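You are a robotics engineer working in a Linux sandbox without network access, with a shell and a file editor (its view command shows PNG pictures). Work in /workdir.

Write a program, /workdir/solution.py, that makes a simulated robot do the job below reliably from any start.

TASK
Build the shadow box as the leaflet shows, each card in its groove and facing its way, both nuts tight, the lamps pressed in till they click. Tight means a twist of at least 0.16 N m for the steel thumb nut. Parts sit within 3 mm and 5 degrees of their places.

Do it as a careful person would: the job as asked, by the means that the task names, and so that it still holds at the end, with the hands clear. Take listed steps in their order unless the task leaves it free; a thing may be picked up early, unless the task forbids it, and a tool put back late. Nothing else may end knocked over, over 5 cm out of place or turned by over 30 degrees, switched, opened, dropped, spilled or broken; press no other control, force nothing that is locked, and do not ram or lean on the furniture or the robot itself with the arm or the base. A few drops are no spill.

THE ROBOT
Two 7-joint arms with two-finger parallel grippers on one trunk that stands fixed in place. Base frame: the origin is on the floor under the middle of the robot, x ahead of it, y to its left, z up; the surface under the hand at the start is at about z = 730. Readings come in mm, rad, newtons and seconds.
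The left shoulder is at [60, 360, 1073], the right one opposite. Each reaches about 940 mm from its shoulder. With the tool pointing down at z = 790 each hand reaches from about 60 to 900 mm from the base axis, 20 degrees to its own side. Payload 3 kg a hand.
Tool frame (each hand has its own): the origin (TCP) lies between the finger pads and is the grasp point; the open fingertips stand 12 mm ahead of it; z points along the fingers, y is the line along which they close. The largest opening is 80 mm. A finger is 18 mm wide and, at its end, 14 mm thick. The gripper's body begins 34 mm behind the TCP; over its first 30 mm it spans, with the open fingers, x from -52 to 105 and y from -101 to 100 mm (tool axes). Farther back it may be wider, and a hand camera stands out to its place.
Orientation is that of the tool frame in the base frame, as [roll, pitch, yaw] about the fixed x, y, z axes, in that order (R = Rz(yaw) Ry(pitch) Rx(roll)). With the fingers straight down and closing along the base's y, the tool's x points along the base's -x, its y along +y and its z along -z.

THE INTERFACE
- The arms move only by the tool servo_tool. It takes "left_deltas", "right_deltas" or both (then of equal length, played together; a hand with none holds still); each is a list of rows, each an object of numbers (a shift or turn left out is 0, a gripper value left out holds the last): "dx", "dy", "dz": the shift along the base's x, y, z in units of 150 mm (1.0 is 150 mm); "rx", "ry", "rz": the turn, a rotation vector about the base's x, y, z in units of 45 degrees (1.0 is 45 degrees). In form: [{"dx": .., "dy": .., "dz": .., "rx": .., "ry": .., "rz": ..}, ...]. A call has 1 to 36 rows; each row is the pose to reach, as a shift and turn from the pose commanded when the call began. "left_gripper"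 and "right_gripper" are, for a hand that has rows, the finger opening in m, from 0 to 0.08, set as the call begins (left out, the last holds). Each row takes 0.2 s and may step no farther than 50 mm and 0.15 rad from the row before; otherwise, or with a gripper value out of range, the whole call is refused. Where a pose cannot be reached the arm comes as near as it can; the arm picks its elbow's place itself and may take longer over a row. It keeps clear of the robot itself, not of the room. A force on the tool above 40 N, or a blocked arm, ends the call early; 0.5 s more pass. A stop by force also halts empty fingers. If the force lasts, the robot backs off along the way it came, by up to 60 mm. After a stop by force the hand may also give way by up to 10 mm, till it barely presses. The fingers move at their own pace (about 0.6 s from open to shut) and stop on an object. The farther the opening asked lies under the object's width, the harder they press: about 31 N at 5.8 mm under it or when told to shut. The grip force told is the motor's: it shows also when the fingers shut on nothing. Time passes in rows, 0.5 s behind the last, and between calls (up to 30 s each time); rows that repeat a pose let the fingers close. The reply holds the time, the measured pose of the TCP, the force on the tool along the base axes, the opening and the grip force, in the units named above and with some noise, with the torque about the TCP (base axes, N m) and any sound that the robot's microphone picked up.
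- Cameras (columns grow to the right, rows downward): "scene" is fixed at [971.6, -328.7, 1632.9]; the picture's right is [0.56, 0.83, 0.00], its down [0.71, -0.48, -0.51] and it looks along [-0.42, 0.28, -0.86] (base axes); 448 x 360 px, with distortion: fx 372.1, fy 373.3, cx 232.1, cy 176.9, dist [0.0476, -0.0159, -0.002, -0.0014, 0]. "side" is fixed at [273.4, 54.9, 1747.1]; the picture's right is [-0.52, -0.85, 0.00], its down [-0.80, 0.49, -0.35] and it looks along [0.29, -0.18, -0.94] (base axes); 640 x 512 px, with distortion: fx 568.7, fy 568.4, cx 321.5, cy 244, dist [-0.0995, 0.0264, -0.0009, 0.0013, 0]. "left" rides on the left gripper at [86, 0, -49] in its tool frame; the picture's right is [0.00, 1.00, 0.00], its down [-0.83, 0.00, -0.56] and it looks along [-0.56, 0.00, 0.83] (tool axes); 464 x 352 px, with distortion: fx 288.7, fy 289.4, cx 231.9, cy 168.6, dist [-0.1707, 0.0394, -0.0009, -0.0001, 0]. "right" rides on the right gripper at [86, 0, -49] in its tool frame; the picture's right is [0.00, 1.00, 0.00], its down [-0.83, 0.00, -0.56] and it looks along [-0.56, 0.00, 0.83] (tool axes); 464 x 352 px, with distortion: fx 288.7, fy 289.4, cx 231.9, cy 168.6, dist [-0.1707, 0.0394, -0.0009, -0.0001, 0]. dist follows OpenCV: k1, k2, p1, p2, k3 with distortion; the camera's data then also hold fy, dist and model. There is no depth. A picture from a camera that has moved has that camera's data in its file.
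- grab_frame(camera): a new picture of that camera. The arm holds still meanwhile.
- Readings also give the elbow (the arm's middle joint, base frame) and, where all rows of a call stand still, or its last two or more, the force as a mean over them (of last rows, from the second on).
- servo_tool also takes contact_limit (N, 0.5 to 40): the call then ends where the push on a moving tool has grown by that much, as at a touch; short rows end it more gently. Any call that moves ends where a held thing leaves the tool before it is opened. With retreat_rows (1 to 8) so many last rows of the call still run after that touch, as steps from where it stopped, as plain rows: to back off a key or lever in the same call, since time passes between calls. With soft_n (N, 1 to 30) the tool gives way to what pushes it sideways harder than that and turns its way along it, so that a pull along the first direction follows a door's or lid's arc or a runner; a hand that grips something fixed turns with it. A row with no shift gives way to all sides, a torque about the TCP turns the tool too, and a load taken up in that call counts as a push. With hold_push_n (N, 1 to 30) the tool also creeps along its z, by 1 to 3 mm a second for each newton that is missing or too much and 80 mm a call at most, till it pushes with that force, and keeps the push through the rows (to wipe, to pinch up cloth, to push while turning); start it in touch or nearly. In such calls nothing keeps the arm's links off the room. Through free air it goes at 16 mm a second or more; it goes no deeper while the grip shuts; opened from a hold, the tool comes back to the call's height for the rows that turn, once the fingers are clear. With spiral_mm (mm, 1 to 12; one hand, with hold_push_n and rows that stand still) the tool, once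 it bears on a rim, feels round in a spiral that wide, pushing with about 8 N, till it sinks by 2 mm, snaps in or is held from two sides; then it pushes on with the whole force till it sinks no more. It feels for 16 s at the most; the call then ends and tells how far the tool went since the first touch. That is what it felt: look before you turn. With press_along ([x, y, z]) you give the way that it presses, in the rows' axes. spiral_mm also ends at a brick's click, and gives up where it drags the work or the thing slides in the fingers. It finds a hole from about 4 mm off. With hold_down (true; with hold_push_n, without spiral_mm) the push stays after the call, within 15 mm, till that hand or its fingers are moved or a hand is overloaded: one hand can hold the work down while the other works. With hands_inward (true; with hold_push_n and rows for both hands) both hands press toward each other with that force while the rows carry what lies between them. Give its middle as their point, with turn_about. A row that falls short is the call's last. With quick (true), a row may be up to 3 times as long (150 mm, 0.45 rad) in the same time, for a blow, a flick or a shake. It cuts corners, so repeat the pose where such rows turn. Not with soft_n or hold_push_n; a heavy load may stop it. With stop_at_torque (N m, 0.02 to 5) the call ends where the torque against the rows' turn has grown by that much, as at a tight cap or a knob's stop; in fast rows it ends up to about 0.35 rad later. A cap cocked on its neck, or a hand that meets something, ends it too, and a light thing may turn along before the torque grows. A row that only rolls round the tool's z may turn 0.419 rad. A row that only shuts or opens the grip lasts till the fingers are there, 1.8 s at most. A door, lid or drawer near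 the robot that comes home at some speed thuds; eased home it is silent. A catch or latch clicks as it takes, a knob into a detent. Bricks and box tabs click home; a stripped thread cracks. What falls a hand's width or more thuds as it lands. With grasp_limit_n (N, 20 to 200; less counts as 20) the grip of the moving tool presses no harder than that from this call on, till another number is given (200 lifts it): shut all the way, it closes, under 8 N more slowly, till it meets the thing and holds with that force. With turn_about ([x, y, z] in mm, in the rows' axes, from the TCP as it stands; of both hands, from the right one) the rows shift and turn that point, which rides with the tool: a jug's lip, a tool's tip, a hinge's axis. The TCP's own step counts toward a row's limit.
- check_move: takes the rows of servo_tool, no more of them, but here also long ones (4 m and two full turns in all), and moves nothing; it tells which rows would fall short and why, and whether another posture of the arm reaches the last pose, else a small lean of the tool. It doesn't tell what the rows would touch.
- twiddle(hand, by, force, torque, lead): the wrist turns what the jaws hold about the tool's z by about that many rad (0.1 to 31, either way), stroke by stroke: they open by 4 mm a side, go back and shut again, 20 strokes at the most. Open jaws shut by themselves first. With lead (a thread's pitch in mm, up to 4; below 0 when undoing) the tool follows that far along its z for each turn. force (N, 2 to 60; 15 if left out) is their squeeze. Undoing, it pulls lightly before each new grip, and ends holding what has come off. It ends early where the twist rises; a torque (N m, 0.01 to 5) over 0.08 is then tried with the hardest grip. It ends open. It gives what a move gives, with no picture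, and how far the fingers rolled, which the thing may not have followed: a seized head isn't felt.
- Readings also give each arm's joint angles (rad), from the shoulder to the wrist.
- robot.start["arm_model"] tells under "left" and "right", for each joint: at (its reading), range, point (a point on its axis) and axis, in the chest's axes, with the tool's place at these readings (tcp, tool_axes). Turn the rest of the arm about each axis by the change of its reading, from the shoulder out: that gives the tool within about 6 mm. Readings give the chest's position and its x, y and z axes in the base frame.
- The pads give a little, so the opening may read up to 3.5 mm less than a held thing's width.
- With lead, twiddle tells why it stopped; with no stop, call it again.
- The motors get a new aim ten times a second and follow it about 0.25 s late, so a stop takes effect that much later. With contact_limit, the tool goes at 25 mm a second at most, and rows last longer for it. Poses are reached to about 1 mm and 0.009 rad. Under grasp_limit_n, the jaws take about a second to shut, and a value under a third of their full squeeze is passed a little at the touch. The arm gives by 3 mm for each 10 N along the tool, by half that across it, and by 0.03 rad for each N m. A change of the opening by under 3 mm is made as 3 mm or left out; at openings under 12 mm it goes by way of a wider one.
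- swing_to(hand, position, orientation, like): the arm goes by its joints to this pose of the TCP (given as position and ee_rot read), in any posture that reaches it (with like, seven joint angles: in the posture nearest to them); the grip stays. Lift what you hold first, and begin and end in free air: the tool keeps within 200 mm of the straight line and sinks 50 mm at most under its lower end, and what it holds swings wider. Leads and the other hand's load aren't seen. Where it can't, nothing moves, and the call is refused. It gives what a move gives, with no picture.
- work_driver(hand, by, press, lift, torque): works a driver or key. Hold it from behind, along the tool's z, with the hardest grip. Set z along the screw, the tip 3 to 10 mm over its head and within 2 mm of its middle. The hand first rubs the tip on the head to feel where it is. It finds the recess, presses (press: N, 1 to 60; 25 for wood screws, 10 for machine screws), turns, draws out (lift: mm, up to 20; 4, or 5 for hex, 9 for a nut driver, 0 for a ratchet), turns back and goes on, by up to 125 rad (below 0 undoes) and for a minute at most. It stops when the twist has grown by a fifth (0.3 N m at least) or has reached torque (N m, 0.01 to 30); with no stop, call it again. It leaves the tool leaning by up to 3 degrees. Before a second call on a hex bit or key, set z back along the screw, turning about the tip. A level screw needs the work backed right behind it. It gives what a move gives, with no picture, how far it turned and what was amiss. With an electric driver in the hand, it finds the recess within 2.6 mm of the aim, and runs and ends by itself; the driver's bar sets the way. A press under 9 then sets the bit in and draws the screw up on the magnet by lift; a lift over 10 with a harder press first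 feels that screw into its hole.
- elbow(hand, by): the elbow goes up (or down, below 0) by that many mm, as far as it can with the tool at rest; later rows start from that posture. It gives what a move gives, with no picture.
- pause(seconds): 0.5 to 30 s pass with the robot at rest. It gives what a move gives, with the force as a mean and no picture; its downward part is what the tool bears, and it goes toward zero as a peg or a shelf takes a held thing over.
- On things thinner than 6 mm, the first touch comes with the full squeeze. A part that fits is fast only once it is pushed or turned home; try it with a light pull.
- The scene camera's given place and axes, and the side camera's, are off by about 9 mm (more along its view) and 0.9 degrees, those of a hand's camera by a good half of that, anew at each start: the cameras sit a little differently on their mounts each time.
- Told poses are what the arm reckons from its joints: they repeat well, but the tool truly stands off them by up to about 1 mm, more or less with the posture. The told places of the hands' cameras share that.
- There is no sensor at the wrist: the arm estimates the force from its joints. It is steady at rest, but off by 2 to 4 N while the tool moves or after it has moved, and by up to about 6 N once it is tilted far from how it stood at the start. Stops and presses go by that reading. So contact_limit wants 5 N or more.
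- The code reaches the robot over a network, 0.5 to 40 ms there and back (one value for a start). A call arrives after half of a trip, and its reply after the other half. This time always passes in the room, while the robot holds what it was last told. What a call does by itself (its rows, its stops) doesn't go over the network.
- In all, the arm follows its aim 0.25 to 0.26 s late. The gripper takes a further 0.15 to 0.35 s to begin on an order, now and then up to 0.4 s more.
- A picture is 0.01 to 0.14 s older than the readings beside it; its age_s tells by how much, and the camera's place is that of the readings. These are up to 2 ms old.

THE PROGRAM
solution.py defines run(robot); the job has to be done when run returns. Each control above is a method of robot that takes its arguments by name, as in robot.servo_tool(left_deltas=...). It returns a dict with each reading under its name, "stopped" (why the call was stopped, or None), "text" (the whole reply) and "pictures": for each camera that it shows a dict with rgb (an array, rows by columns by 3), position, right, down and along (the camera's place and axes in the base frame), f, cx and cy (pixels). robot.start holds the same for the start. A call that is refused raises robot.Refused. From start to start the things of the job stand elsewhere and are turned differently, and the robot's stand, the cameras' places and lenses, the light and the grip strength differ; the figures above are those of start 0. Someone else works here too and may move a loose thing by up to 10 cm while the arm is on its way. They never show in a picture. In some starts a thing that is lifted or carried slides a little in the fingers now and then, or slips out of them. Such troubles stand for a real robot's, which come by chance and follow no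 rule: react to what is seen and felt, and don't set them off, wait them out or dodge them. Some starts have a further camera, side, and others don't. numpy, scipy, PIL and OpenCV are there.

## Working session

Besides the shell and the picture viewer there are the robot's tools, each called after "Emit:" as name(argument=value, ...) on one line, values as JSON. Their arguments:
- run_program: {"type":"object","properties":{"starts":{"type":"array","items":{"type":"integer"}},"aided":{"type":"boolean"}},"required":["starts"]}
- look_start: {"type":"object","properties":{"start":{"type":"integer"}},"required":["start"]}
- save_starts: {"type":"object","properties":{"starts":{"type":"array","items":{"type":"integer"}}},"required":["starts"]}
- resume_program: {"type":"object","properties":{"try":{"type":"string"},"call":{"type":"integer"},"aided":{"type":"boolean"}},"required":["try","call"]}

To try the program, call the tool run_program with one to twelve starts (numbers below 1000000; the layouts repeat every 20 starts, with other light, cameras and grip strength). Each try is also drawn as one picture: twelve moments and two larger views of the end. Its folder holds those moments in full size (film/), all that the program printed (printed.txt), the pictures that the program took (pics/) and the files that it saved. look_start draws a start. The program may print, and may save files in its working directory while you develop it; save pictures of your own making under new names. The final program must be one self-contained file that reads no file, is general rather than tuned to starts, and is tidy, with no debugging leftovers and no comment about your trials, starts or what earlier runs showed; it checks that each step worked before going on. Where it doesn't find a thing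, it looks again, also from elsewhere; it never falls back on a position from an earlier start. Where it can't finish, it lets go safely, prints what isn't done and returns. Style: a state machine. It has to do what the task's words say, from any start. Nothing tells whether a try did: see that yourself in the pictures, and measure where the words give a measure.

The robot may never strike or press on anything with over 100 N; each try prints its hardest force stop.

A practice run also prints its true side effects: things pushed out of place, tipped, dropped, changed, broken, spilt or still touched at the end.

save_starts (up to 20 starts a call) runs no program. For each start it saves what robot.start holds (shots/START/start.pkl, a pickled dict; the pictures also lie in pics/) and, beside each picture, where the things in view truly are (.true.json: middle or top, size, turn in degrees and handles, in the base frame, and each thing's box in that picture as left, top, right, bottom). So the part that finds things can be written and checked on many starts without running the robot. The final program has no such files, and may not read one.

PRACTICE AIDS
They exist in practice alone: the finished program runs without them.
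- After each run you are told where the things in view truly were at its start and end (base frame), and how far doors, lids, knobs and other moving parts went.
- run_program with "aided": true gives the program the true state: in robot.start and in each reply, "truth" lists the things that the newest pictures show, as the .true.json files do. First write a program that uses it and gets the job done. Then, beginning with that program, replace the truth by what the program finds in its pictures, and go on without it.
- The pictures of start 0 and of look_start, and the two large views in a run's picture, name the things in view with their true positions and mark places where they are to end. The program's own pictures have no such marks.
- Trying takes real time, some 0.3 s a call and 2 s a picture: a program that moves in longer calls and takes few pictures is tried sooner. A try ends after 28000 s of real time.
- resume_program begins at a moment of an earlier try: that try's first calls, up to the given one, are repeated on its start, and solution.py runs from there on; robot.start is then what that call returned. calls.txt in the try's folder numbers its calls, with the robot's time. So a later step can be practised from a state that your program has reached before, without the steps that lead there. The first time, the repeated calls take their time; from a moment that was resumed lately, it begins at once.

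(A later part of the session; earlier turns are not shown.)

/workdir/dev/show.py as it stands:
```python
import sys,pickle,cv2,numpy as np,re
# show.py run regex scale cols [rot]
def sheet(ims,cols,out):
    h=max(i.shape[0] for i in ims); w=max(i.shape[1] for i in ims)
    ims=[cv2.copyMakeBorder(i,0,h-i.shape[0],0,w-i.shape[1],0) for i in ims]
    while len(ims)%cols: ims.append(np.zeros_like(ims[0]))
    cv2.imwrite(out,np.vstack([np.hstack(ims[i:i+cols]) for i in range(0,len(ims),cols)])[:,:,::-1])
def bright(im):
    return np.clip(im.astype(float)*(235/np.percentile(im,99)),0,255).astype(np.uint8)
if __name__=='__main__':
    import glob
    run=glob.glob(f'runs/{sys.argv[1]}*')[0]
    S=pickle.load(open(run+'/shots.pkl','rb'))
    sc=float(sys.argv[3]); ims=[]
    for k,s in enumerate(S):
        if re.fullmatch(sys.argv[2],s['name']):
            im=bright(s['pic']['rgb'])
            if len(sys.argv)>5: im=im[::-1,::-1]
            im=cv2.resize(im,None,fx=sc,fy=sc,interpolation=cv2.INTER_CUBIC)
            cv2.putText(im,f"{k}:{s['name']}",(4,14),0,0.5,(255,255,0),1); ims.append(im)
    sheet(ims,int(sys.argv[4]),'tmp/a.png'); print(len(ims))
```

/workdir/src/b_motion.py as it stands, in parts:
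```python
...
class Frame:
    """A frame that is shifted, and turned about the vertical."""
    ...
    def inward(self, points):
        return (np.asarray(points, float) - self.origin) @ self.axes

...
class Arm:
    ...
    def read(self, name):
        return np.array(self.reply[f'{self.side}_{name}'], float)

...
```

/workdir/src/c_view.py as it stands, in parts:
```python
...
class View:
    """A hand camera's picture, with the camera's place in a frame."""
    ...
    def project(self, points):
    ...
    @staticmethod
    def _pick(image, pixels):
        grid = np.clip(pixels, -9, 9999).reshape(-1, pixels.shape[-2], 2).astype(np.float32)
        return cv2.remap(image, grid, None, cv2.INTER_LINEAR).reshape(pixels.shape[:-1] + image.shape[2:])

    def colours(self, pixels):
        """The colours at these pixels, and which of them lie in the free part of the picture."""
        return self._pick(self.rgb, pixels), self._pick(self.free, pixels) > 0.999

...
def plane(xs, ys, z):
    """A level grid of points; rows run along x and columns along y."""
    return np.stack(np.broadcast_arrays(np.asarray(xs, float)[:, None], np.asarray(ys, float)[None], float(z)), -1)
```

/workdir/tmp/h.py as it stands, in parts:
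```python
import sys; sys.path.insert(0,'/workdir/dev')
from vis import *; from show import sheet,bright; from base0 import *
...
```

Emit:
run_program(starts=[60,42,45,47,49,50,51,75,57,58], aided=true)

```text
start 60: the program ran to its end; ended at 103 s after 72 calls; force stops 0; side effects: none; picture: runs/011_start60/film.png
truly, at the start (base frame, mm): clear pane middle [675.0, 160.0, 789.0], turned -90.0 degrees; white scene card middle [567.0, 160.0, 789.0], turned -90.0 degrees; red scene card middle [495.0, 160.0, 789.0], turned -90.0 degrees; green scene card middle [711.0, 160.0, 789.0], turned -90.0 degrees; teal scene card middle [603.0, 160.0, 789.0], turned -90.0 degrees; grey scene card middle [531.0, 160.0, 789.0], turned -90.0 degrees; gold scene card middle [639.0, 160.0, 789.0], turned -90.0 degrees; blue scene card middle [747.0, 160.0, 789.0], turned -90.0 degrees; shadow box lid middle [668.0, -305.0, 751.0], turned 5.0 degrees; steel thumb nut middle [508.0, -328.0, 745.0], turned -26.0 degrees; push-in lamp middle [747.0, -115.0, 750.0], turned 135.0 degrees; steel thumb nut middle [499.0, -65.0, 745.0], turned -123.0 degrees; push-in lamp middle [472.0, -270.0, 750.0], turned -122.0 degrees; shadow box case middle [638.0, -55.0, 803.0], turned -90.0 degrees
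truly, at the end (base frame, mm): clear pane middle [675.0, 160.0, 789.0], turned -90.0 degrees; white scene card middle [567.0, 160.0, 789.0], turned -90.0 degrees; red scene card middle [495.0, 160.0, 789.0], turned -90.0 degrees; green scene card middle [711.0, 160.0, 789.0], turned -90.0 degrees; teal scene card middle [603.0, 160.0, 789.0], turned -90.0 degrees; grey scene card middle [531.0, 160.0, 789.0], turned -90.0 degrees; gold scene card middle [639.0, 160.0, 789.0], turned -90.0 degrees; blue scene card middle [747.0, 160.0, 789.0], turned -90.0 degrees; shadow box lid middle [668.0, -305.0, 751.0], turned 5.0 degrees; steel thumb nut middle [508.0, -328.0, 745.0], turned -26.0 degrees; push-in lamp middle [747.0, -115.0, 750.0], turned 135.0 degrees; steel thumb nut middle [499.0, -65.0, 745.0], turned -123.0 degrees; push-in lamp middle [472.0, -270.0, 750.0], turned -122.0 degrees; shadow box case middle [638.0, -55.0, 803.0], turned -90.0 degrees; green peg stamp middle [804.0, -465.0, 758.0], turned -90.0 degrees; purple peg stamp middle [804.0, -518.0, 758.0], turned -90.0 degrees
elbow case_right_185 [-0.1  0.8  0.7  1.4 -0.5  1.3 -2.5] [ 329.  -322.1 1254.8] [ 0.2  0.7  0.3  1.4 -0.2  1.2 -2.7] [ 305.8 -280.  1273.1] [-0.1 -0.   0.3 -0.1 -0.1  0.1]
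elbow case_left_185 [ 0.2  1.   0.7  0.9 -0.5  1.4 -2.5] [ 341.   239.1 1187.8] [ 0.4  0.9  0.4  0.9 -0.3  1.4 -2.6] [ 326.9  221.1 1200.1] [-0.5 -0.8  0.3 -0.1 -0.1  0. ]
end 102.8 [ 0.5  0.4  0.   1.7 -0.5  1.4 -0.9] [ 0.1  0.3 -0.3  1.7  0.1  1.2 -0.3]

start 42: the program ran to its end; ended at 83 s after 63 calls; force stops 0; side effects: none; picture: runs/011_start42/film.png
truly, at the start (base frame, mm): clear pane middle [475.0, 210.0, 789.0], turned -90.0 degrees; white scene card middle [367.0, 210.0, 789.0], turned -90.0 degrees; red scene card middle [295.0, 210.0, 789.0], turned -90.0 degrees; green scene card middle [511.0, 210.0, 789.0], turned -90.0 degrees; teal scene card middle [403.0, 210.0, 789.0], turned -90.0 degrees; grey scene card middle [331.0, 210.0, 789.0], turned -90.0 degrees; gold scene card middle [439.0, 210.0, 789.0], turned -90.0 degrees; blue scene card middle [547.0, 210.0, 789.0], turned -90.0 degrees; shadow box lid middle [498.0, -220.0, 751.0], turned -90.0 degrees; steel thumb nut middle [274.0, -210.0, 745.0], turned 167.0 degrees; push-in lamp middle [283.0, -290.0, 750.0], turned -139.0 degrees; steel thumb nut middle [268.0, 63.0, 745.0], turned 30.0 degrees; push-in lamp middle [355.0, -266.0, 750.0], turned 134.0 degrees; shadow box case middle [438.0, -5.0, 803.0], turned -90.0 degrees; shadow box leaflet middle [706.0, -5.0, 872.0], turned -90.0 degrees; orange peg stamp middle [604.0, -362.0, 758.0], turned -90.0 degrees
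truly, at the end (base frame, mm): clear pane middle [475.0, 210.0, 789.0], turned -90.0 degrees; white scene card middle [367.0, 210.0, 789.0], turned -90.0 degrees; red scene card middle [295.0, 210.0, 789.0], turned -90.0 degrees; green scene card middle [511.0, 210.0, 789.0], turned -90.0 degrees; teal scene card middle [403.0, 210.0, 789.0], turned -90.0 degrees; grey scene card middle [331.0, 210.0, 789.0], turned -90.0 degrees; gold scene card middle [439.0, 210.0, 789.0], turned -90.0 degrees; blue scene card middle [547.0, 210.0, 789.0], turned -90.0 degrees; shadow box lid middle [498.0, -220.0, 751.0], turned -90.0 degrees; steel thumb nut middle [274.0, -210.0, 745.0], turned 167.0 degrees; push-in lamp middle [283.0, -290.0, 750.0], turned -139.0 degrees; steel thumb nut middle [268.0, 63.0, 745.0], turned 30.0 degrees; push-in lamp middle [355.0, -266.0, 750.0], turned 134.0 degrees; shadow box case middle [438.0, -5.0, 803.0], turned -90.0 degrees; green peg stamp middle [604.0, -415.0, 758.0], turned -90.0 degrees; purple peg stamp middle [604.0, -468.0, 758.0], turned -90.0 degrees
no near view [-164. -205.    6.]
no near view [-155. -285.   11.]
no near view [ -83. -261.   11.]
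elbow rack_a [-0.2 -0.6  0.7  2.8  0.5  1.1  0.1] [ -58.9  280.  1366. ] [ 0.1 -0.5  0.3  2.8  0.3  1.   0.3] [ -31.1  347.  1386. ] [-0.5  0.3 -0.3  0.3 -0.1  0.6]
end 83.2 [ 0.2 -0.2  0.4  2.4 -0.4  1.3 -0.8] [ 0.1 -0.3 -0.3  2.4 -0.1  1.  -0.1]

start 45: the program ran to its end; ended at 92 s after 70 calls; force stops 0; side effects: none; picture: runs/011_start45/film.png
truly, at the start (base frame, mm): clear pane middle [575.0, 260.0, 789.0], turned -90.0 degrees; white scene card middle [467.0, 260.0, 789.0], turned -90.0 degrees; red scene card middle [395.0, 260.0, 789.0], turned -90.0 degrees; green scene card middle [611.0, 260.0, 789.0], turned -90.0 degrees; teal scene card middle [503.0, 260.0, 789.0], turned -90.0 degrees; grey scene card middle [431.0, 260.0, 789.0], turned -90.0 degrees; gold scene card middle [539.0, 260.0, 789.0], turned -90.0 degrees; blue scene card middle [647.0, 260.0, 789.0], turned -90.0 degrees; shadow box lid middle [598.0, -170.0, 751.0], turned -90.0 degrees; steel thumb nut middle [407.0, -56.0, 745.0], turned 66.0 degrees; push-in lamp middle [683.0, 1.0, 750.0], turned 31.0 degrees; steel thumb nut middle [368.0, -159.0, 745.0], turned -46.0 degrees; push-in lamp middle [470.0, -95.0, 750.0], turned -18.0 degrees; shadow box case middle [538.0, 45.0, 803.0], turned -90.0 degrees; orange peg stamp middle [704.0, -312.0, 758.0], turned -90.0 degrees; shadow box leaflet middle [806.0, 45.0, 872.0], turned -90.0 degrees
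truly, at the end (base frame, mm): clear pane middle [575.0, 260.0, 789.0], turned -90.0 degrees; white scene card middle [467.0, 260.0, 789.0], turned -90.0 degrees; red scene card middle [395.0, 260.0, 789.0], turned -90.0 degrees; green scene card middle [611.0, 260.0, 789.0], turned -90.0 degrees; teal scene card middle [503.0, 260.0, 789.0], turned -90.0 degrees; grey scene card middle [431.0, 260.0, 789.0], turned -90.0 degrees; gold scene card middle [539.0, 260.0, 789.0], turned -90.0 degrees; blue scene card middle [647.0, 260.0, 789.0], turned -90.0 degrees; shadow box lid middle [598.0, -170.0, 751.0], turned -90.0 degrees; steel thumb nut middle [407.0, -56.0, 745.0], turned 66.0 degrees; push-in lamp middle [683.0, 1.0, 750.0], turned 31.0 degrees; steel thumb nut middle [368.0, -159.0, 745.0], turned -46.0 degrees; push-in lamp middle [470.0, -95.0, 750.0], turned -18.0 degrees; shadow box case middle [538.0, 45.0, 803.0], turned -90.0 degrees; green peg stamp middle [704.0, -365.0, 758.0], turned -90.0 degrees; purple peg stamp middle [704.0, -418.0, 758.0], turned -90.0 degrees
elbow case_right_185 [ 0.   0.7  0.8  1.6 -0.5  1.2 -2.3] [ 302.9 -297.  1281. ] [ 0.4  0.5  0.3  1.6 -0.1  1.1 -2.5] [ 265.9 -251.1 1301.9] [-0.2 -0.  -0.1  0.1  0.   0.1]
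elbow case_left_185 [-0.2  0.5  0.8  1.8 -0.4  1.1 -2.5] [ 272.   338.9 1320.9] [ 0.1  0.4  0.5  1.8 -0.2  1.  -2.6] [ 249.1  302.1 1333. ] [-0.3 -0.3 -0.1  0.2  0.   0.3]
end 91.6 [ 0.1 -0.   0.4  2.2 -0.5  1.2 -0.9] [ 0.4 -0.  -0.4  2.1 -0.   1.1 -0. ]

start 47: the program ran to its end; ended at 90 s after 68 calls; force stops 0; side effects: none; picture: runs/011_start47/film.png
truly, at the start (base frame, mm): clear pane middle [575.0, 210.0, 789.0], turned -90.0 degrees; white scene card middle [467.0, 210.0, 789.0], turned -90.0 degrees; red scene card middle [395.0, 210.0, 789.0], turned -90.0 degrees; green scene card middle [611.0, 210.0, 789.0], turned -90.0 degrees; teal scene card middle [503.0, 210.0, 789.0], turned -90.0 degrees; grey scene card middle [431.0, 210.0, 789.0], turned -90.0 degrees; gold scene card middle [539.0, 210.0, 789.0], turned -90.0 degrees; blue scene card middle [647.0, 210.0, 789.0], turned -90.0 degrees; shadow box lid middle [598.0, -220.0, 751.0], turned -90.0 degrees; steel thumb nut middle [420.0, 25.0, 745.0], turned 174.0 degrees; push-in lamp middle [425.0, -193.0, 750.0], turned -106.0 degrees; steel thumb nut middle [387.0, -257.0, 745.0], turned 58.0 degrees; push-in lamp middle [384.0, -207.0, 750.0], turned -113.0 degrees; shadow box case middle [538.0, -5.0, 803.0], turned -90.0 degrees; shadow box leaflet middle [806.0, -5.0, 872.0], turned -90.0 degrees; shadow box project board middle [627.0, -5.0, 749.0], turned -90.0 degrees
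truly, at the end (base frame, mm): clear pane middle [575.0, 210.0, 789.0], turned -90.0 degrees; white scene card middle [467.0, 210.0, 789.0], turned -90.0 degrees; red scene card middle [395.0, 210.0, 789.0], turned -90.0 degrees; green scene card middle [611.0, 210.0, 789.0], turned -90.0 degrees; teal scene card middle [503.0, 210.0, 789.0], turned -90.0 degrees; grey scene card middle [431.0, 210.0, 789.0], turned -90.0 degrees; gold scene card middle [539.0, 210.0, 789.0], turned -90.0 degrees; blue scene card middle [647.0, 210.0, 789.0], turned -90.0 degrees; shadow box lid middle [598.0, -220.0, 751.0], turned -90.0 degrees; steel thumb nut middle [420.0, 25.0, 745.0], turned 174.0 degrees; push-in lamp middle [425.0, -193.0, 750.0], turned -106.0 degrees; steel thumb nut middle [387.0, -257.0, 745.0], turned 58.0 degrees; push-in lamp middle [384.0, -207.0, 750.0], turned -113.0 degrees; shadow box case middle [538.0, -5.0, 803.0], turned -90.0 degrees; green peg stamp middle [704.0, -415.0, 758.0], turned -90.0 degrees; purple peg stamp middle [704.0, -468.0, 758.0], turned -90.0 degrees
elbow case_right_185 [-0.   0.5  0.7  1.7 -0.3  1.1 -2.4] [ 276.9 -309.  1311. ] [ 0.2  0.5  0.4  1.7 -0.2  1.1 -2.5] [ 258.2 -281.  1321. ] [ 0.4 -0.6 -0.7 -0.1 -0.1 -0.3]
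no near view [-151. -252.    6.]
elbow case_left_185 [-0.1  0.6  0.8  1.7 -0.4  1.1 -2.4] [ 293.   321.9 1299. ] [ 0.1  0.5  0.5  1.7 -0.2  1.1 -2.5] [ 267.9  288.  1314.1] [ 0.3 -0.8  0.1 -0.1 -0.   0.2]
end 90.4 [ 0.1  0.1  0.4  2.1 -0.5  1.3 -0.8] [ 0.4 -0.  -0.5  2.1 -0.   1.1 -0.1]

start 49: the program ran to its end; ended at 94 s after 68 calls; force stops 0; side effects: none; picture: runs/011_start49/film.png
truly, at the start (base frame, mm): clear pane middle [575.0, 260.0, 789.0], turned -90.0 degrees; white scene card middle [467.0, 260.0, 789.0], turned -90.0 degrees; red scene card middle [395.0, 260.0, 789.0], turned -90.0 degrees; green scene card middle [611.0, 260.0, 789.0], turned -90.0 degrees; teal scene card middle [503.0, 260.0, 789.0], turned -90.0 degrees; grey scene card middle [431.0, 260.0, 789.0], turned -90.0 degrees; gold scene card middle [539.0, 260.0, 789.0], turned -90.0 degrees; blue scene card middle [647.0, 260.0, 789.0], turned -90.0 degrees; shadow box lid middle [580.0, -194.0, 751.0], turned -4.0 degrees; steel thumb nut middle [425.0, -75.0, 745.0], turned -9.0 degrees; push-in lamp middle [369.0, 139.0, 750.0], turned -78.0 degrees; steel thumb nut middle [601.0, -76.0, 745.0], turned 52.0 degrees; push-in lamp middle [380.0, -94.0, 750.0], turned -119.0 degrees; shadow box case middle [538.0, 45.0, 803.0], turned -90.0 degrees; shadow box project board middle [627.0, 45.0, 749.0], turned -90.0 degrees
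truly, at the end (base frame, mm): clear pane middle [575.0, 260.0, 789.0], turned -90.0 degrees; white scene card middle [467.0, 260.0, 789.0], turned -90.0 degrees; red scene card middle [395.0, 260.0, 789.0], turned -90.0 degrees; green scene card middle [611.0, 260.0, 789.0], turned -90.0 degrees; teal scene card middle [503.0, 260.0, 789.0], turned -90.0 degrees; grey scene card middle [431.0, 260.0, 789.0], turned -90.0 degrees; gold scene card middle [539.0, 260.0, 789.0], turned -90.0 degrees; blue scene card middle [647.0, 260.0, 789.0], turned -90.0 degrees; shadow box lid middle [580.0, -194.0, 751.0], turned -4.0 degrees; steel thumb nut middle [425.0, -75.0, 745.0], turned -9.0 degrees; push-in lamp middle [369.0, 139.0, 750.0], turned -78.0 degrees; steel thumb nut middle [601.0, -76.0, 745.0], turned 52.0 degrees; push-in lamp middle [380.0, -94.0, 750.0], turned -119.0 degrees; shadow box case middle [538.0, 45.0, 803.0], turned -90.0 degrees; green peg stamp middle [704.0, -365.0, 758.0], turned -90.0 degrees; purple peg stamp middle [704.0, -418.0, 758.0], turned -90.0 degrees
end 94.2 [-0.1 -0.   0.5  2.2 -0.5  1.2 -0.9] [ 0.2 -0.  -0.2  2.1 -0.   1.1 -0. ]

start 50: the program ran to its end; ended at 91 s after 69 calls; force stops 0; side effects: none; picture: runs/011_start50/film.png
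truly, at the start (base frame, mm): clear pane middle [525.0, 160.0, 789.0], turned -90.0 degrees; white scene card middle [417.0, 160.0, 789.0], turned -90.0 degrees; red scene card middle [345.0, 160.0, 789.0], turned -90.0 degrees; green scene card middle [561.0, 160.0, 789.0], turned -90.0 degrees; teal scene card middle [453.0, 160.0, 789.0], turned -90.0 degrees; grey scene card middle [381.0, 160.0, 789.0], turned -90.0 degrees; gold scene card middle [489.0, 160.0, 789.0], turned -90.0 degrees; blue scene card middle [597.0, 160.0, 789.0], turned -90.0 degrees; shadow box lid middle [545.0, -287.0, 751.0], turned 97.0 degrees; steel thumb nut middle [378.0, -139.0, 745.0], turned 111.0 degrees; push-in lamp middle [416.0, -242.0, 750.0], turned 110.0 degrees; push-in lamp middle [353.0, -34.0, 750.0], turned -154.0 degrees; shadow box leaflet middle [756.0, -55.0, 872.0], turned -90.0 degrees; shadow box case middle [488.0, -55.0, 803.0], turned -90.0 degrees; shadow box project board middle [577.0, -55.0, 749.0], turned -90.0 degrees; orange peg stamp middle [654.0, -412.0, 758.0], turned -90.0 degrees
truly, at the end (base frame, mm): clear pane middle [525.0, 160.0, 789.0], turned -90.0 degrees; white scene card middle [417.0, 160.0, 789.0], turned -90.0 degrees; red scene card middle [345.0, 160.0, 789.0], turned -90.0 degrees; green scene card middle [561.0, 160.0, 789.0], turned -90.0 degrees; teal scene card middle [453.0, 160.0, 789.0], turned -90.0 degrees; grey scene card middle [381.0, 160.0, 789.0], turned -90.0 degrees; gold scene card middle [489.0, 160.0, 789.0], turned -90.0 degrees; blue scene card middle [597.0, 160.0, 789.0], turned -90.0 degrees; shadow box lid middle [545.0, -287.0, 751.0], turned 97.0 degrees; steel thumb nut middle [378.0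, -139.0, 745.0], turned 111.0 degrees; push-in lamp middle [416.0, -242.0, 750.0], turned 110.0 degrees; push-in lamp middle [353.0, -34.0, 750.0], turned -154.0 degrees; shadow box case middle [488.0, -55.0, 803.0], turned -90.0 degrees; green peg stamp middle [654.0, -465.0, 758.0], turned -90.0 degrees; purple peg stamp middle [654.0, -518.0, 758.0], turned -90.0 degrees; orange peg stamp middle [654.0, -412.0, 758.0], turned -90.0 degrees
elbow case_left_185 [-0.1  0.6  0.9  1.7 -0.5  1.1 -2.2] [ 289.   309.  1299.9] [ 0.4  0.5  0.4  1.7 -0.1  1.1 -2.4] [ 243.1  259.  1324. ] [-0.2  0.2 -0.3  0.4 -0.1 -0. ]
end 91.5 [ 0.3  0.   0.3  2.2 -0.4  1.3 -0.7] [-0.  -0.1 -0.2  2.2 -0.   1.  -0.2]

start 51: the program ran to its end; ended at 91 s after 68 calls; force stops 0; side effects: none; picture: runs/011_start51/film.png
truly, at the start (base frame, mm): clear pane middle [525.0, 110.0, 789.0], turned -90.0 degrees; white scene card middle [417.0, 110.0, 789.0], turned -90.0 degrees; red scene card middle [345.0, 110.0, 789.0], turned -90.0 degrees; green scene card middle [561.0, 110.0, 789.0], turned -90.0 degrees; teal scene card middle [453.0, 110.0, 789.0], turned -90.0 degrees; grey scene card middle [381.0, 110.0, 789.0], turned -90.0 degrees; gold scene card middle [489.0, 110.0, 789.0], turned -90.0 degrees; blue scene card middle [597.0, 110.0, 789.0], turned -90.0 degrees; shadow box lid middle [548.0, -320.0, 751.0], turned -90.0 degrees; steel thumb nut middle [619.0, -158.0, 745.0], turned 79.0 degrees; push-in lamp middle [327.0, -300.0, 750.0], turned -87.0 degrees; steel thumb nut middle [371.0, -22.0, 745.0], turned -178.0 degrees; push-in lamp middle [424.0, -293.0, 750.0], turned 175.0 degrees; shadow box leaflet middle [756.0, -105.0, 872.0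], turned -90.0 degrees; shadow box case middle [488.0, -105.0, 803.0], turned -90.0 degrees; orange peg stamp middle [654.0, -462.0, 758.0], turned -90.0 degrees
truly, at the end (base frame, mm): clear pane middle [525.0, 110.0, 789.0], turned -90.0 degrees; white scene card middle [417.0, 110.0, 789.0], turned -90.0 degrees; red scene card middle [345.0, 110.0, 789.0], turned -90.0 degrees; green scene card middle [561.0, 110.0, 789.0], turned -90.0 degrees; teal scene card middle [453.0, 110.0, 789.0], turned -90.0 degrees; grey scene card middle [381.0, 110.0, 789.0], turned -90.0 degrees; gold scene card middle [489.0, 110.0, 789.0], turned -90.0 degrees; blue scene card middle [597.0, 110.0, 789.0], turned -90.0 degrees; shadow box lid middle [548.0, -320.0, 751.0], turned -90.0 degrees; steel thumb nut middle [619.0, -158.0, 745.0], turned 79.0 degrees; push-in lamp middle [327.0, -300.0, 750.0], turned -87.0 degrees; steel thumb nut middle [371.0, -22.0, 745.0], turned -178.0 degrees; push-in lamp middle [424.0, -293.0, 750.0], turned 175.0 degrees; shadow box case middle [488.0, -105.0, 803.0], turned -90.0 degrees; green peg stamp middle [654.0, -515.0, 758.0], turned -90.0 degrees; purple peg stamp middle [654.0, -568.0, 758.0], turned -90.0 degrees
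no near view [-161. -195.   11.]
elbow case_left_80 [ 0.4  0.7  0.6  1.4 -0.5  1.6 -0.3] [ 267.   210.  1277.2] [ 0.6  0.6  0.4  1.4 -0.4  1.5 -0.3] [ 246.   195.  1285.1] [ 0.3 -0.1 -0.3  0.1  0.1  0.1]
elbow case_left_185 [ 0.2  0.6  0.7  1.6 -0.4  1.2 -2.2] [ 285.   261.2 1287.8] [ 0.5  0.6  0.3  1.6 -0.1  1.1 -2.4] [ 253.   229.1 1302.2] [ 0.6  0.2 -0.3  0.5  0.1  0.1]
end 91.0 [ 0.5  0.1  0.2  2.  -0.4  1.4 -0.7] [ 0.1 -0.1 -0.4  2.2 -0.   1.1 -0.3]

start 75: the program ran to its end; ended at 118 s after 74 calls; force stops 0; side effects: none; picture: runs/011_start75/film.png
truly, at the start (base frame, mm): clear pane middle [625.0, 310.0, 789.0], turned -90.0 degrees; white scene card middle [517.0, 310.0, 789.0], turned -90.0 degrees; red scene card middle [445.0, 310.0, 789.0], turned -90.0 degrees; green scene card middle [661.0, 310.0, 789.0], turned -90.0 degrees; teal scene card middle [553.0, 310.0, 789.0], turned -90.0 degrees; grey scene card middle [481.0, 310.0, 789.0], turned -90.0 degrees; gold scene card middle [589.0, 310.0, 789.0], turned -90.0 degrees; blue scene card middle [697.0, 310.0, 789.0], turned -90.0 degrees; shadow box lid middle [648.0, -120.0, 751.0], turned -90.0 degrees; steel thumb nut middle [423.0, -33.0, 745.0], turned -179.0 degrees; push-in lamp middle [543.0, -172.0, 750.0], turned 168.0 degrees; steel thumb nut middle [695.0, 64.0, 745.0], turned 31.0 degrees; push-in lamp middle [423.0, 99.0, 750.0], turned -112.0 degrees; shadow box case middle [588.0, 95.0, 803.0], turned -90.0 degrees; shadow box project board middle [677.0, 95.0, 749.0], turned -90.0 degrees; shadow box leaflet middle [856.0, 95.0, 872.0], turned -90.0 degrees
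truly, at the end (base frame, mm): clear pane middle [625.0, 310.0, 789.0], turned -90.0 degrees; white scene card middle [517.0, 310.0, 789.0], turned -90.0 degrees; red scene card middle [445.0, 310.0, 789.0], turned -90.0 degrees; green scene card middle [661.0, 310.0, 789.0], turned -90.0 degrees; teal scene card middle [553.0, 310.0, 789.0], turned -90.0 degrees; grey scene card middle [481.0, 310.0, 789.0], turned -90.0 degrees; gold scene card middle [589.0, 310.0, 789.0], turned -90.0 degrees; blue scene card middle [697.0, 310.0, 789.0], turned -90.0 degrees; shadow box lid middle [648.0, -120.0, 751.0], turned -90.0 degrees; steel thumb nut middle [423.0, -33.0, 745.0], turned -179.0 degrees; push-in lamp middle [543.0, -172.0, 750.0], turned 168.0 degrees; steel thumb nut middle [695.0, 64.0, 745.0], turned 31.0 degrees; push-in lamp middle [423.0, 99.0, 750.0], turned -112.0 degrees; shadow box case middle [588.0, 95.0, 803.0], turned -90.0 degrees; green peg stamp middle [754.0, -315.0, 758.0], turned -90.0 degrees; purple peg stamp middle [754.0, -368.0, 758.0], turned -90.0 degrees
elbow case_right_185 [ 0.3  0.9  0.7  1.1 -0.5  1.4 -2.4] [ 324.8 -237.1 1218.1] [ 0.5  0.8  0.3  1.1 -0.2  1.3 -2.5] [ 302.8 -211.2 1231.9] [-0.6  0.5 -0.7 -0.1  0.  -0.1]
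detour survey_gap
detour survey_back
elbow case_left_185 [-0.2  0.5  0.7  1.7 -0.3  1.1 -2.6] [ 282.  342. 1312.] [ 0.   0.5  0.5  1.7 -0.2  1.1 -2.7] [ 270.1  317.  1319. ] [ 0.4 -0.8 -0.8  0.2  0.2  0.1]
end 118.2 [ 0.   0.1  0.3  2.1 -0.6  1.2 -1. ] [ 0.2  0.1 -0.2  1.9  0.   1.1  0. ]

start 57: the program ran to its end; ended at 89 s after 67 calls; force stops 0; side effects: none; picture: runs/011_start57/film.png
truly, at the start (base frame, mm): clear pane middle [525.0, 210.0, 789.0], turned -90.0 degrees; white scene card middle [417.0, 210.0, 789.0], turned -90.0 degrees; red scene card middle [345.0, 210.0, 789.0], turned -90.0 degrees; green scene card middle [561.0, 210.0, 789.0], turned -90.0 degrees; teal scene card middle [453.0, 210.0, 789.0], turned -90.0 degrees; grey scene card middle [381.0, 210.0, 789.0], turned -90.0 degrees; gold scene card middle [489.0, 210.0, 789.0], turned -90.0 degrees; blue scene card middle [597.0, 210.0, 789.0], turned -90.0 degrees; shadow box lid middle [487.0, -242.0, 751.0], turned -171.0 degrees; steel thumb nut middle [371.0, -86.0, 745.0], turned -143.0 degrees; push-in lamp middle [321.0, -223.0, 750.0], turned 161.0 degrees; steel thumb nut middle [628.0, -47.0, 745.0], turned -179.0 degrees; push-in lamp middle [316.0, -70.0, 750.0], turned 130.0 degrees; shadow box leaflet middle [756.0, -5.0, 872.0], turned -90.0 degrees; shadow box case middle [488.0, -5.0, 803.0], turned -90.0 degrees; orange peg stamp middle [654.0, -362.0, 758.0], turned -90.0 degrees
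truly, at the end (base frame, mm): clear pane middle [525.0, 210.0, 789.0], turned -90.0 degrees; white scene card middle [417.0, 210.0, 789.0], turned -90.0 degrees; red scene card middle [345.0, 210.0, 789.0], turned -90.0 degrees; green scene card middle [561.0, 210.0, 789.0], turned -90.0 degrees; teal scene card middle [453.0, 210.0, 789.0], turned -90.0 degrees; grey scene card middle [381.0, 210.0, 789.0], turned -90.0 degrees; gold scene card middle [489.0, 210.0, 789.0], turned -90.0 degrees; blue scene card middle [597.0, 210.0, 789.0], turned -90.0 degrees; shadow box lid middle [487.0, -242.0, 751.0], turned -171.0 degrees; steel thumb nut middle [371.0, -86.0, 745.0], turned -143.0 degrees; push-in lamp middle [321.0, -223.0, 750.0], turned 161.0 degrees; steel thumb nut middle [628.0, -47.0, 745.0], turned -179.0 degrees; push-in lamp middle [316.0, -70.0, 750.0], turned 130.0 degrees; shadow box case middle [488.0, -5.0, 803.0], turned -90.0 degrees; green peg stamp middle [654.0, -415.0, 758.0], turned -90.0 degrees; purple peg stamp middle [654.0, -468.0, 758.0], turned -90.0 degrees
no near view [-167. -218.   11.]
elbow case_left_185 [-0.1  0.4  0.8  1.9 -0.3  1.  -2.4] [ 253.   314.  1332.2] [ 0.2  0.4  0.5  1.9 -0.2  1.  -2.5] [ 232.9  289.1 1341.2] [-0.2 -0.5 -0.2  0.   0.  -0.1]
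end 89.1 [ 0.1 -0.1  0.5  2.3 -0.4  1.3 -0.8] [-0.  -0.2 -0.1  2.3 -0.   1.  -0.1]

start 58: the program ran to its end; ended at 89 s after 67 calls; force stops 0; side effects: none; picture: runs/011_start58/film.png
truly, at the start (base frame, mm): clear pane middle [525.0, 160.0, 789.0], turned -90.0 degrees; white scene card middle [417.0, 160.0, 789.0], turned -90.0 degrees; red scene card middle [345.0, 160.0, 789.0], turned -90.0 degrees; green scene card middle [561.0, 160.0, 789.0], turned -90.0 degrees; teal scene card middle [453.0, 160.0, 789.0], turned -90.0 degrees; grey scene card middle [381.0, 160.0, 789.0], turned -90.0 degrees; gold scene card middle [489.0, 160.0, 789.0], turned -90.0 degrees; blue scene card middle [597.0, 160.0, 789.0], turned -90.0 degrees; shadow box lid middle [548.0, -270.0, 751.0], turned -90.0 degrees; steel thumb nut middle [390.0, -137.0, 745.0], turned -180.0 degrees; push-in lamp middle [322.0, -71.0, 750.0], turned 2.0 degrees; steel thumb nut middle [591.0, -115.0, 745.0], turned -68.0 degrees; push-in lamp middle [348.0, -192.0, 750.0], turned -90.0 degrees; shadow box case middle [488.0, -55.0, 803.0], turned -90.0 degrees; orange peg stamp middle [654.0, -412.0, 758.0], turned -90.0 degrees; shadow box leaflet middle [756.0, -55.0, 872.0], turned -90.0 degrees
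truly, at the end (base frame, mm): clear pane middle [525.0, 160.0, 789.0], turned -90.0 degrees; white scene card middle [417.0, 160.0, 789.0], turned -90.0 degrees; red scene card middle [345.0, 160.0, 789.0], turned -90.0 degrees; green scene card middle [561.0, 160.0, 789.0], turned -90.0 degrees; teal scene card middle [453.0, 160.0, 789.0], turned -90.0 degrees; grey scene card middle [381.0, 160.0, 789.0], turned -90.0 degrees; gold scene card middle [489.0, 160.0, 789.0], turned -90.0 degrees; blue scene card middle [597.0, 160.0, 789.0], turned -90.0 degrees; shadow box lid middle [548.0, -270.0, 751.0], turned -90.0 degrees; steel thumb nut middle [390.0, -137.0, 745.0], turned -180.0 degrees; push-in lamp middle [322.0, -71.0, 750.0], turned 2.0 degrees; steel thumb nut middle [591.0, -115.0, 745.0], turned -68.0 degrees; push-in lamp middle [348.0, -192.0, 750.0], turned -90.0 degrees; shadow box case middle [488.0, -55.0, 803.0], turned -90.0 degrees; green peg stamp middle [654.0, -465.0, 758.0], turned -90.0 degrees; purple peg stamp middle [654.0, -518.0, 758.0], turned -90.0 degrees
no near view [-140. -137.   11.]
elbow case_left_185 [-0.   0.6  0.9  1.7 -0.4  1.1 -2.3] [ 284.2  302.1 1304. ] [ 0.3  0.5  0.5  1.7 -0.2  1.1 -2.4] [ 250.8  267.  1321. ] [-0.2 -0.4 -0.3  0.  -0.1 -0.2]
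end 89.2 [ 0.3  0.   0.4  2.2 -0.4  1.3 -0.7] [-0.  -0.1 -0.2  2.2 -0.   1.  -0.2]
```

```bash
cd /workdir
cat > dev/data.py <<'E'
import glob,pickle,sys,time,os
sys.path.insert(0,'/workdir/dev')
for f in sorted(glob.glob('/workdir/src/*.py')): exec(compile(open(f).read(),f,'exec'))
from show import sheet,bright
np.set_printoptions(precision=2,suppress=True,linewidth=170)
RUNS=['010_start48','010_start53']+sorted(os.path.basename(f) for f in glob.glob('/workdir/runs/011_*'))
def load(run): return pickle.load(open(f'/workdir/runs/{run}/shots.pkl','rb'))
def true_case(S):
    for s in S:
        for t in s['truth'] or []:
            if 'case' in t['name']: return Frame(t['centre'][0],t['centre'][1],739)
def view(s,frame=Frame(),err=np.zeros(6)): return View(s['pic'],s['read'][s['cam']+'_width'],frame,err)
def label(im,t):
    im=np.ascontiguousarray(im); cv2.putText(im,t,(3,12),0,0.42,(255,255,0),1); return im
E
python3 - <<'E'
exec(open('dev/data.py').read())
ims=[]
for r in RUNS[:6]:
    S=load(r)
    for s in S:
        if s['name'] in('S1','S2','S3','S4'):
            v=view(s); im=(v.rgb*(0.6+0.4*v.free[...,None])).astype(np.uint8)[::-1,::-1]
            ims.append(label(cv2.resize(im,None,fx=.65,fy=.65,interpolation=cv2.INTER_AREA),r[-2:]+s['name']))
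sheet(ims,4,'tmp/a.png')
E
```

```text
(no output)
```

View /workdir/tmp/a.png

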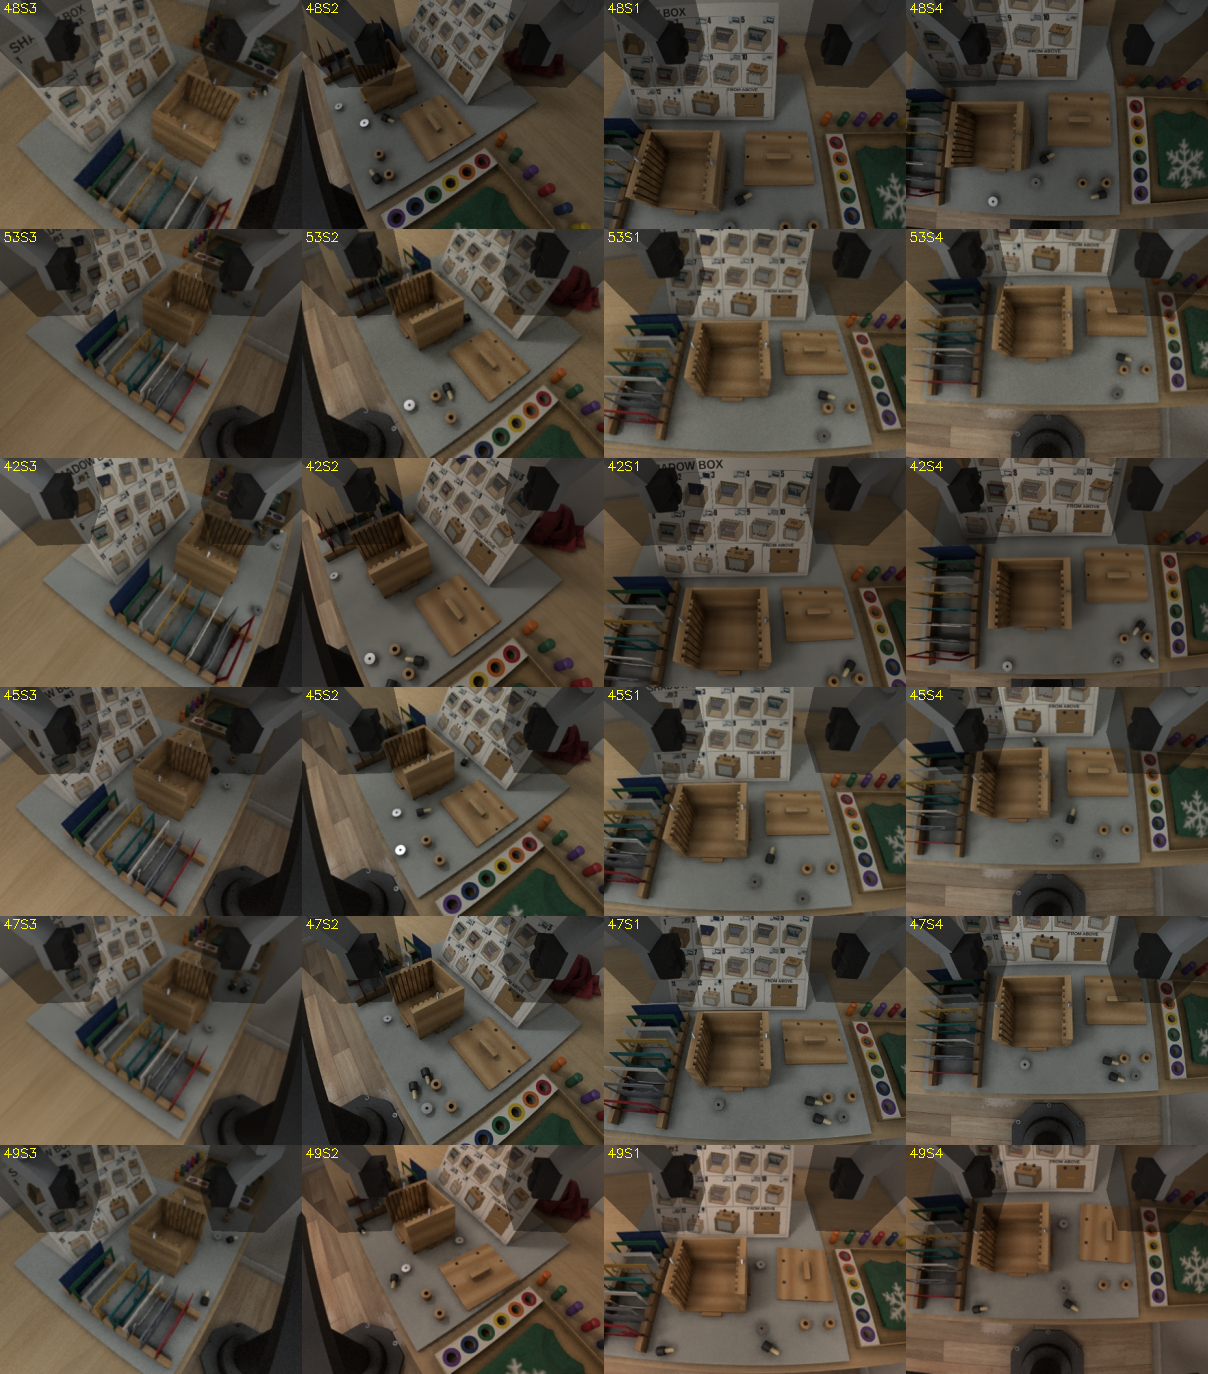

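```bash
cd /workdir; cat > src/d1_case.py <<'E'


# ---------------------------------------------------------------- finding the case

def warmth(rgb):
    """High on wood, low on the grey board, whatever the brightness."""
    return (rgb[..., 0] - rgb[..., 2]) / (rgb.sum(-1) + 15)


def wood_map(view):
    """A picture that is 1 on wood and -1 on grey or white."""
    warm = warmth(cv2.GaussianBlur(view.rgb, (0, 0), 1.0))
    levels = np.clip(warm[view.free > 0] * 500 + 64, 0, 255).astype(np.uint8)
    middle = (cv2.threshold(levels, 0, 1, cv2.THRESH_OTSU)[0] - 64) / 500
    return np.clip((warm - middle) / 0.04, -1, 1).astype(np.float32) * view.free


def find_board(views, table_z=730.0):
    """The rough board frame from views in the base frame, and how well it fits (up to 1)."""
    board_z, cell = table_z + 9, 4.0
    xs, ys = np.arange(100, 1000, cell), np.arange(-640, 640, cell)
    areas = {0: [(1.0, -70, 70, -80, 80), (-1.0, -186, -90, -310, 130), (-0.5, -70, 160, -125, -98),
                 (-0.5, -90, -25, -315, -95), (0.5, -215, -197, -310, 130)],
             108: [(1.0, -70, 70, -80, 80), (-0.5, 78, 100, -80, 80)]}
    maps = {z: np.mean([View.pick(wood_map(v), v.project(plane(xs, ys, board_z + z))) for v in views], 0)
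            for z in areas}
    reach = np.arange(-380, 381, cell)
    best = (-1.0, None)
    for yaw in range(-44, 45, 2):
        x, y, _ = np.moveaxis(Frame(yaw=yaw).inward(plane(reach, reach, 0)), -1, 0)
        score = 0
        for z, patches in areas.items():
            masks = [(weight, (x > x0) & (x < x1) & (y > y0) & (y < y1)) for weight, x0, x1, y0, y1 in patches]
            score = score + cv2.filter2D(maps[z], -1, sum(weight * mask / mask.sum() for weight, mask in masks),
                                         borderType=cv2.BORDER_CONSTANT)
        score /= sum(abs(patch[0]) for patches in areas.values() for patch in patches)
        i, j = np.unravel_index(score.argmax(), score.shape)
        if score[i, j] > best[0]:
            best = (score[i, j], Frame(xs[i], ys[j], board_z, yaw))
    return best[1], best[0]
E
sed -i 's/def _pick(/def pick(/; s/self\._pick(/self.pick(/g' src/c_view.py
python3 - <<'E'
exec(open('dev/data.py').read())
for r in RUNS+['010_start40','010_start55']:
    S=load(r); F=true_case(S); o=[]
    for names in(('S1',),('S4',),('S1','S4')):
        t=time.time(); f,sc=find_board([view(s) for s in S if s['name'] in names]); o.append(f"{f.origin[:2]-F.origin[:2]} {f.yaw} {sc:.2f}")
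    print(r,F.origin[:2],o,round(time.time()-t,1))
E
python3 - <<'E'
exec(open('/workdir/dev/data.py').read())
ims=[]
for r in ('011_start47','011_start49','011_start42'):
    S=load(r)
    for s in S:
        if s['name'] in('case_left_-25','case_left_80','case_right_10','case_right_150'):
            v=view(s); im=bright(v.rgb)[::-1,::-1]
            ims.append(label(cv2.resize(im,None,fx=.8,fy=.8,interpolation=cv2.INTER_AREA),r[-2:]+s['name']))
sheet(ims,4,'/workdir/tmp/a.png')
E
```

```text
010_start48 [438.  95.] ['[ 6. -3.] 0 0.74', '[ 6. -3.] 0 0.91', '[ 6. -3.] 0 0.82'] 0.6
010_start53 [538.  -5.] ['[ 6. -3.] 0 0.94', '[ 6. -7.] 0 0.96', '[ 6. -7.] 0 0.95'] 0.6
011_start42 [438.  -5.] ['[ 6. -3.] 2 0.74', '[ 6. -3.] 0 0.93', '[ 6. -3.] 0 0.83'] 0.5
011_start45 [538.  45.] ['[-2. -5.] 0 0.91', '[-2. -9.] 0 0.89', '[-2. -9.] 0 0.90'] 0.5
011_start47 [538.  -5.] ['[-2. -3.] 0 0.92', '[-2. -7.] 0 0.96', '[-2. -7.] 0 0.94'] 0.5
011_start49 [538.  45.] ['[ 6. -9.] 0 0.91', '[  6. -13.] -4 0.86', '[ 6. -9.] 0 0.88'] 0.5
011_start50 [488. -55.] ['[  8. -29.] 0 0.81', '[  4. -25.] 0 0.93', '[  4. -25.] 0 0.87'] 0.5
011_start51 [ 488. -105.] ['[  0. -19.] 0 0.65', '[ 4. -7.] 0 0.82', '[  4. -11.] 0 0.73'] 0.5
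011_start57 [488.  -5.] ['[ 0. -7.] -8 0.73', '[ 4. -7.] 0 0.81', '[ 0. -3.] -2 0.77'] 0.5
011_start58 [488. -55.] ['[ 4. -9.] 0 0.78', '[ 8. -9.] 0 0.91', '[ 4. -9.] 0 0.84'] 0.5
011_start60 [638. -55.] ['[  2. -17.] -2 0.84', '[  2. -21.] 0 0.90', '[  2. -17.] 0 0.87'] 0.5
011_start75 [588.  95.] ['[ 0. -3.] 0 0.87', '[ 4. -3.] 0 0.74', '[ 0. -3.] 0 0.80'] 0.5
010_start40 [638. -55.] ['[  2. -13.] 0 0.85', '[ -2. -13.] 0 0.92', '[ -2. -13.] 0 0.89'] 0.5
010_start55 [588.  95.] ['[ 4. -7.] 0 0.89', '[  4. -11.] 0 0.75', '[  4. -11.] 0 0.82'] 0.5
```

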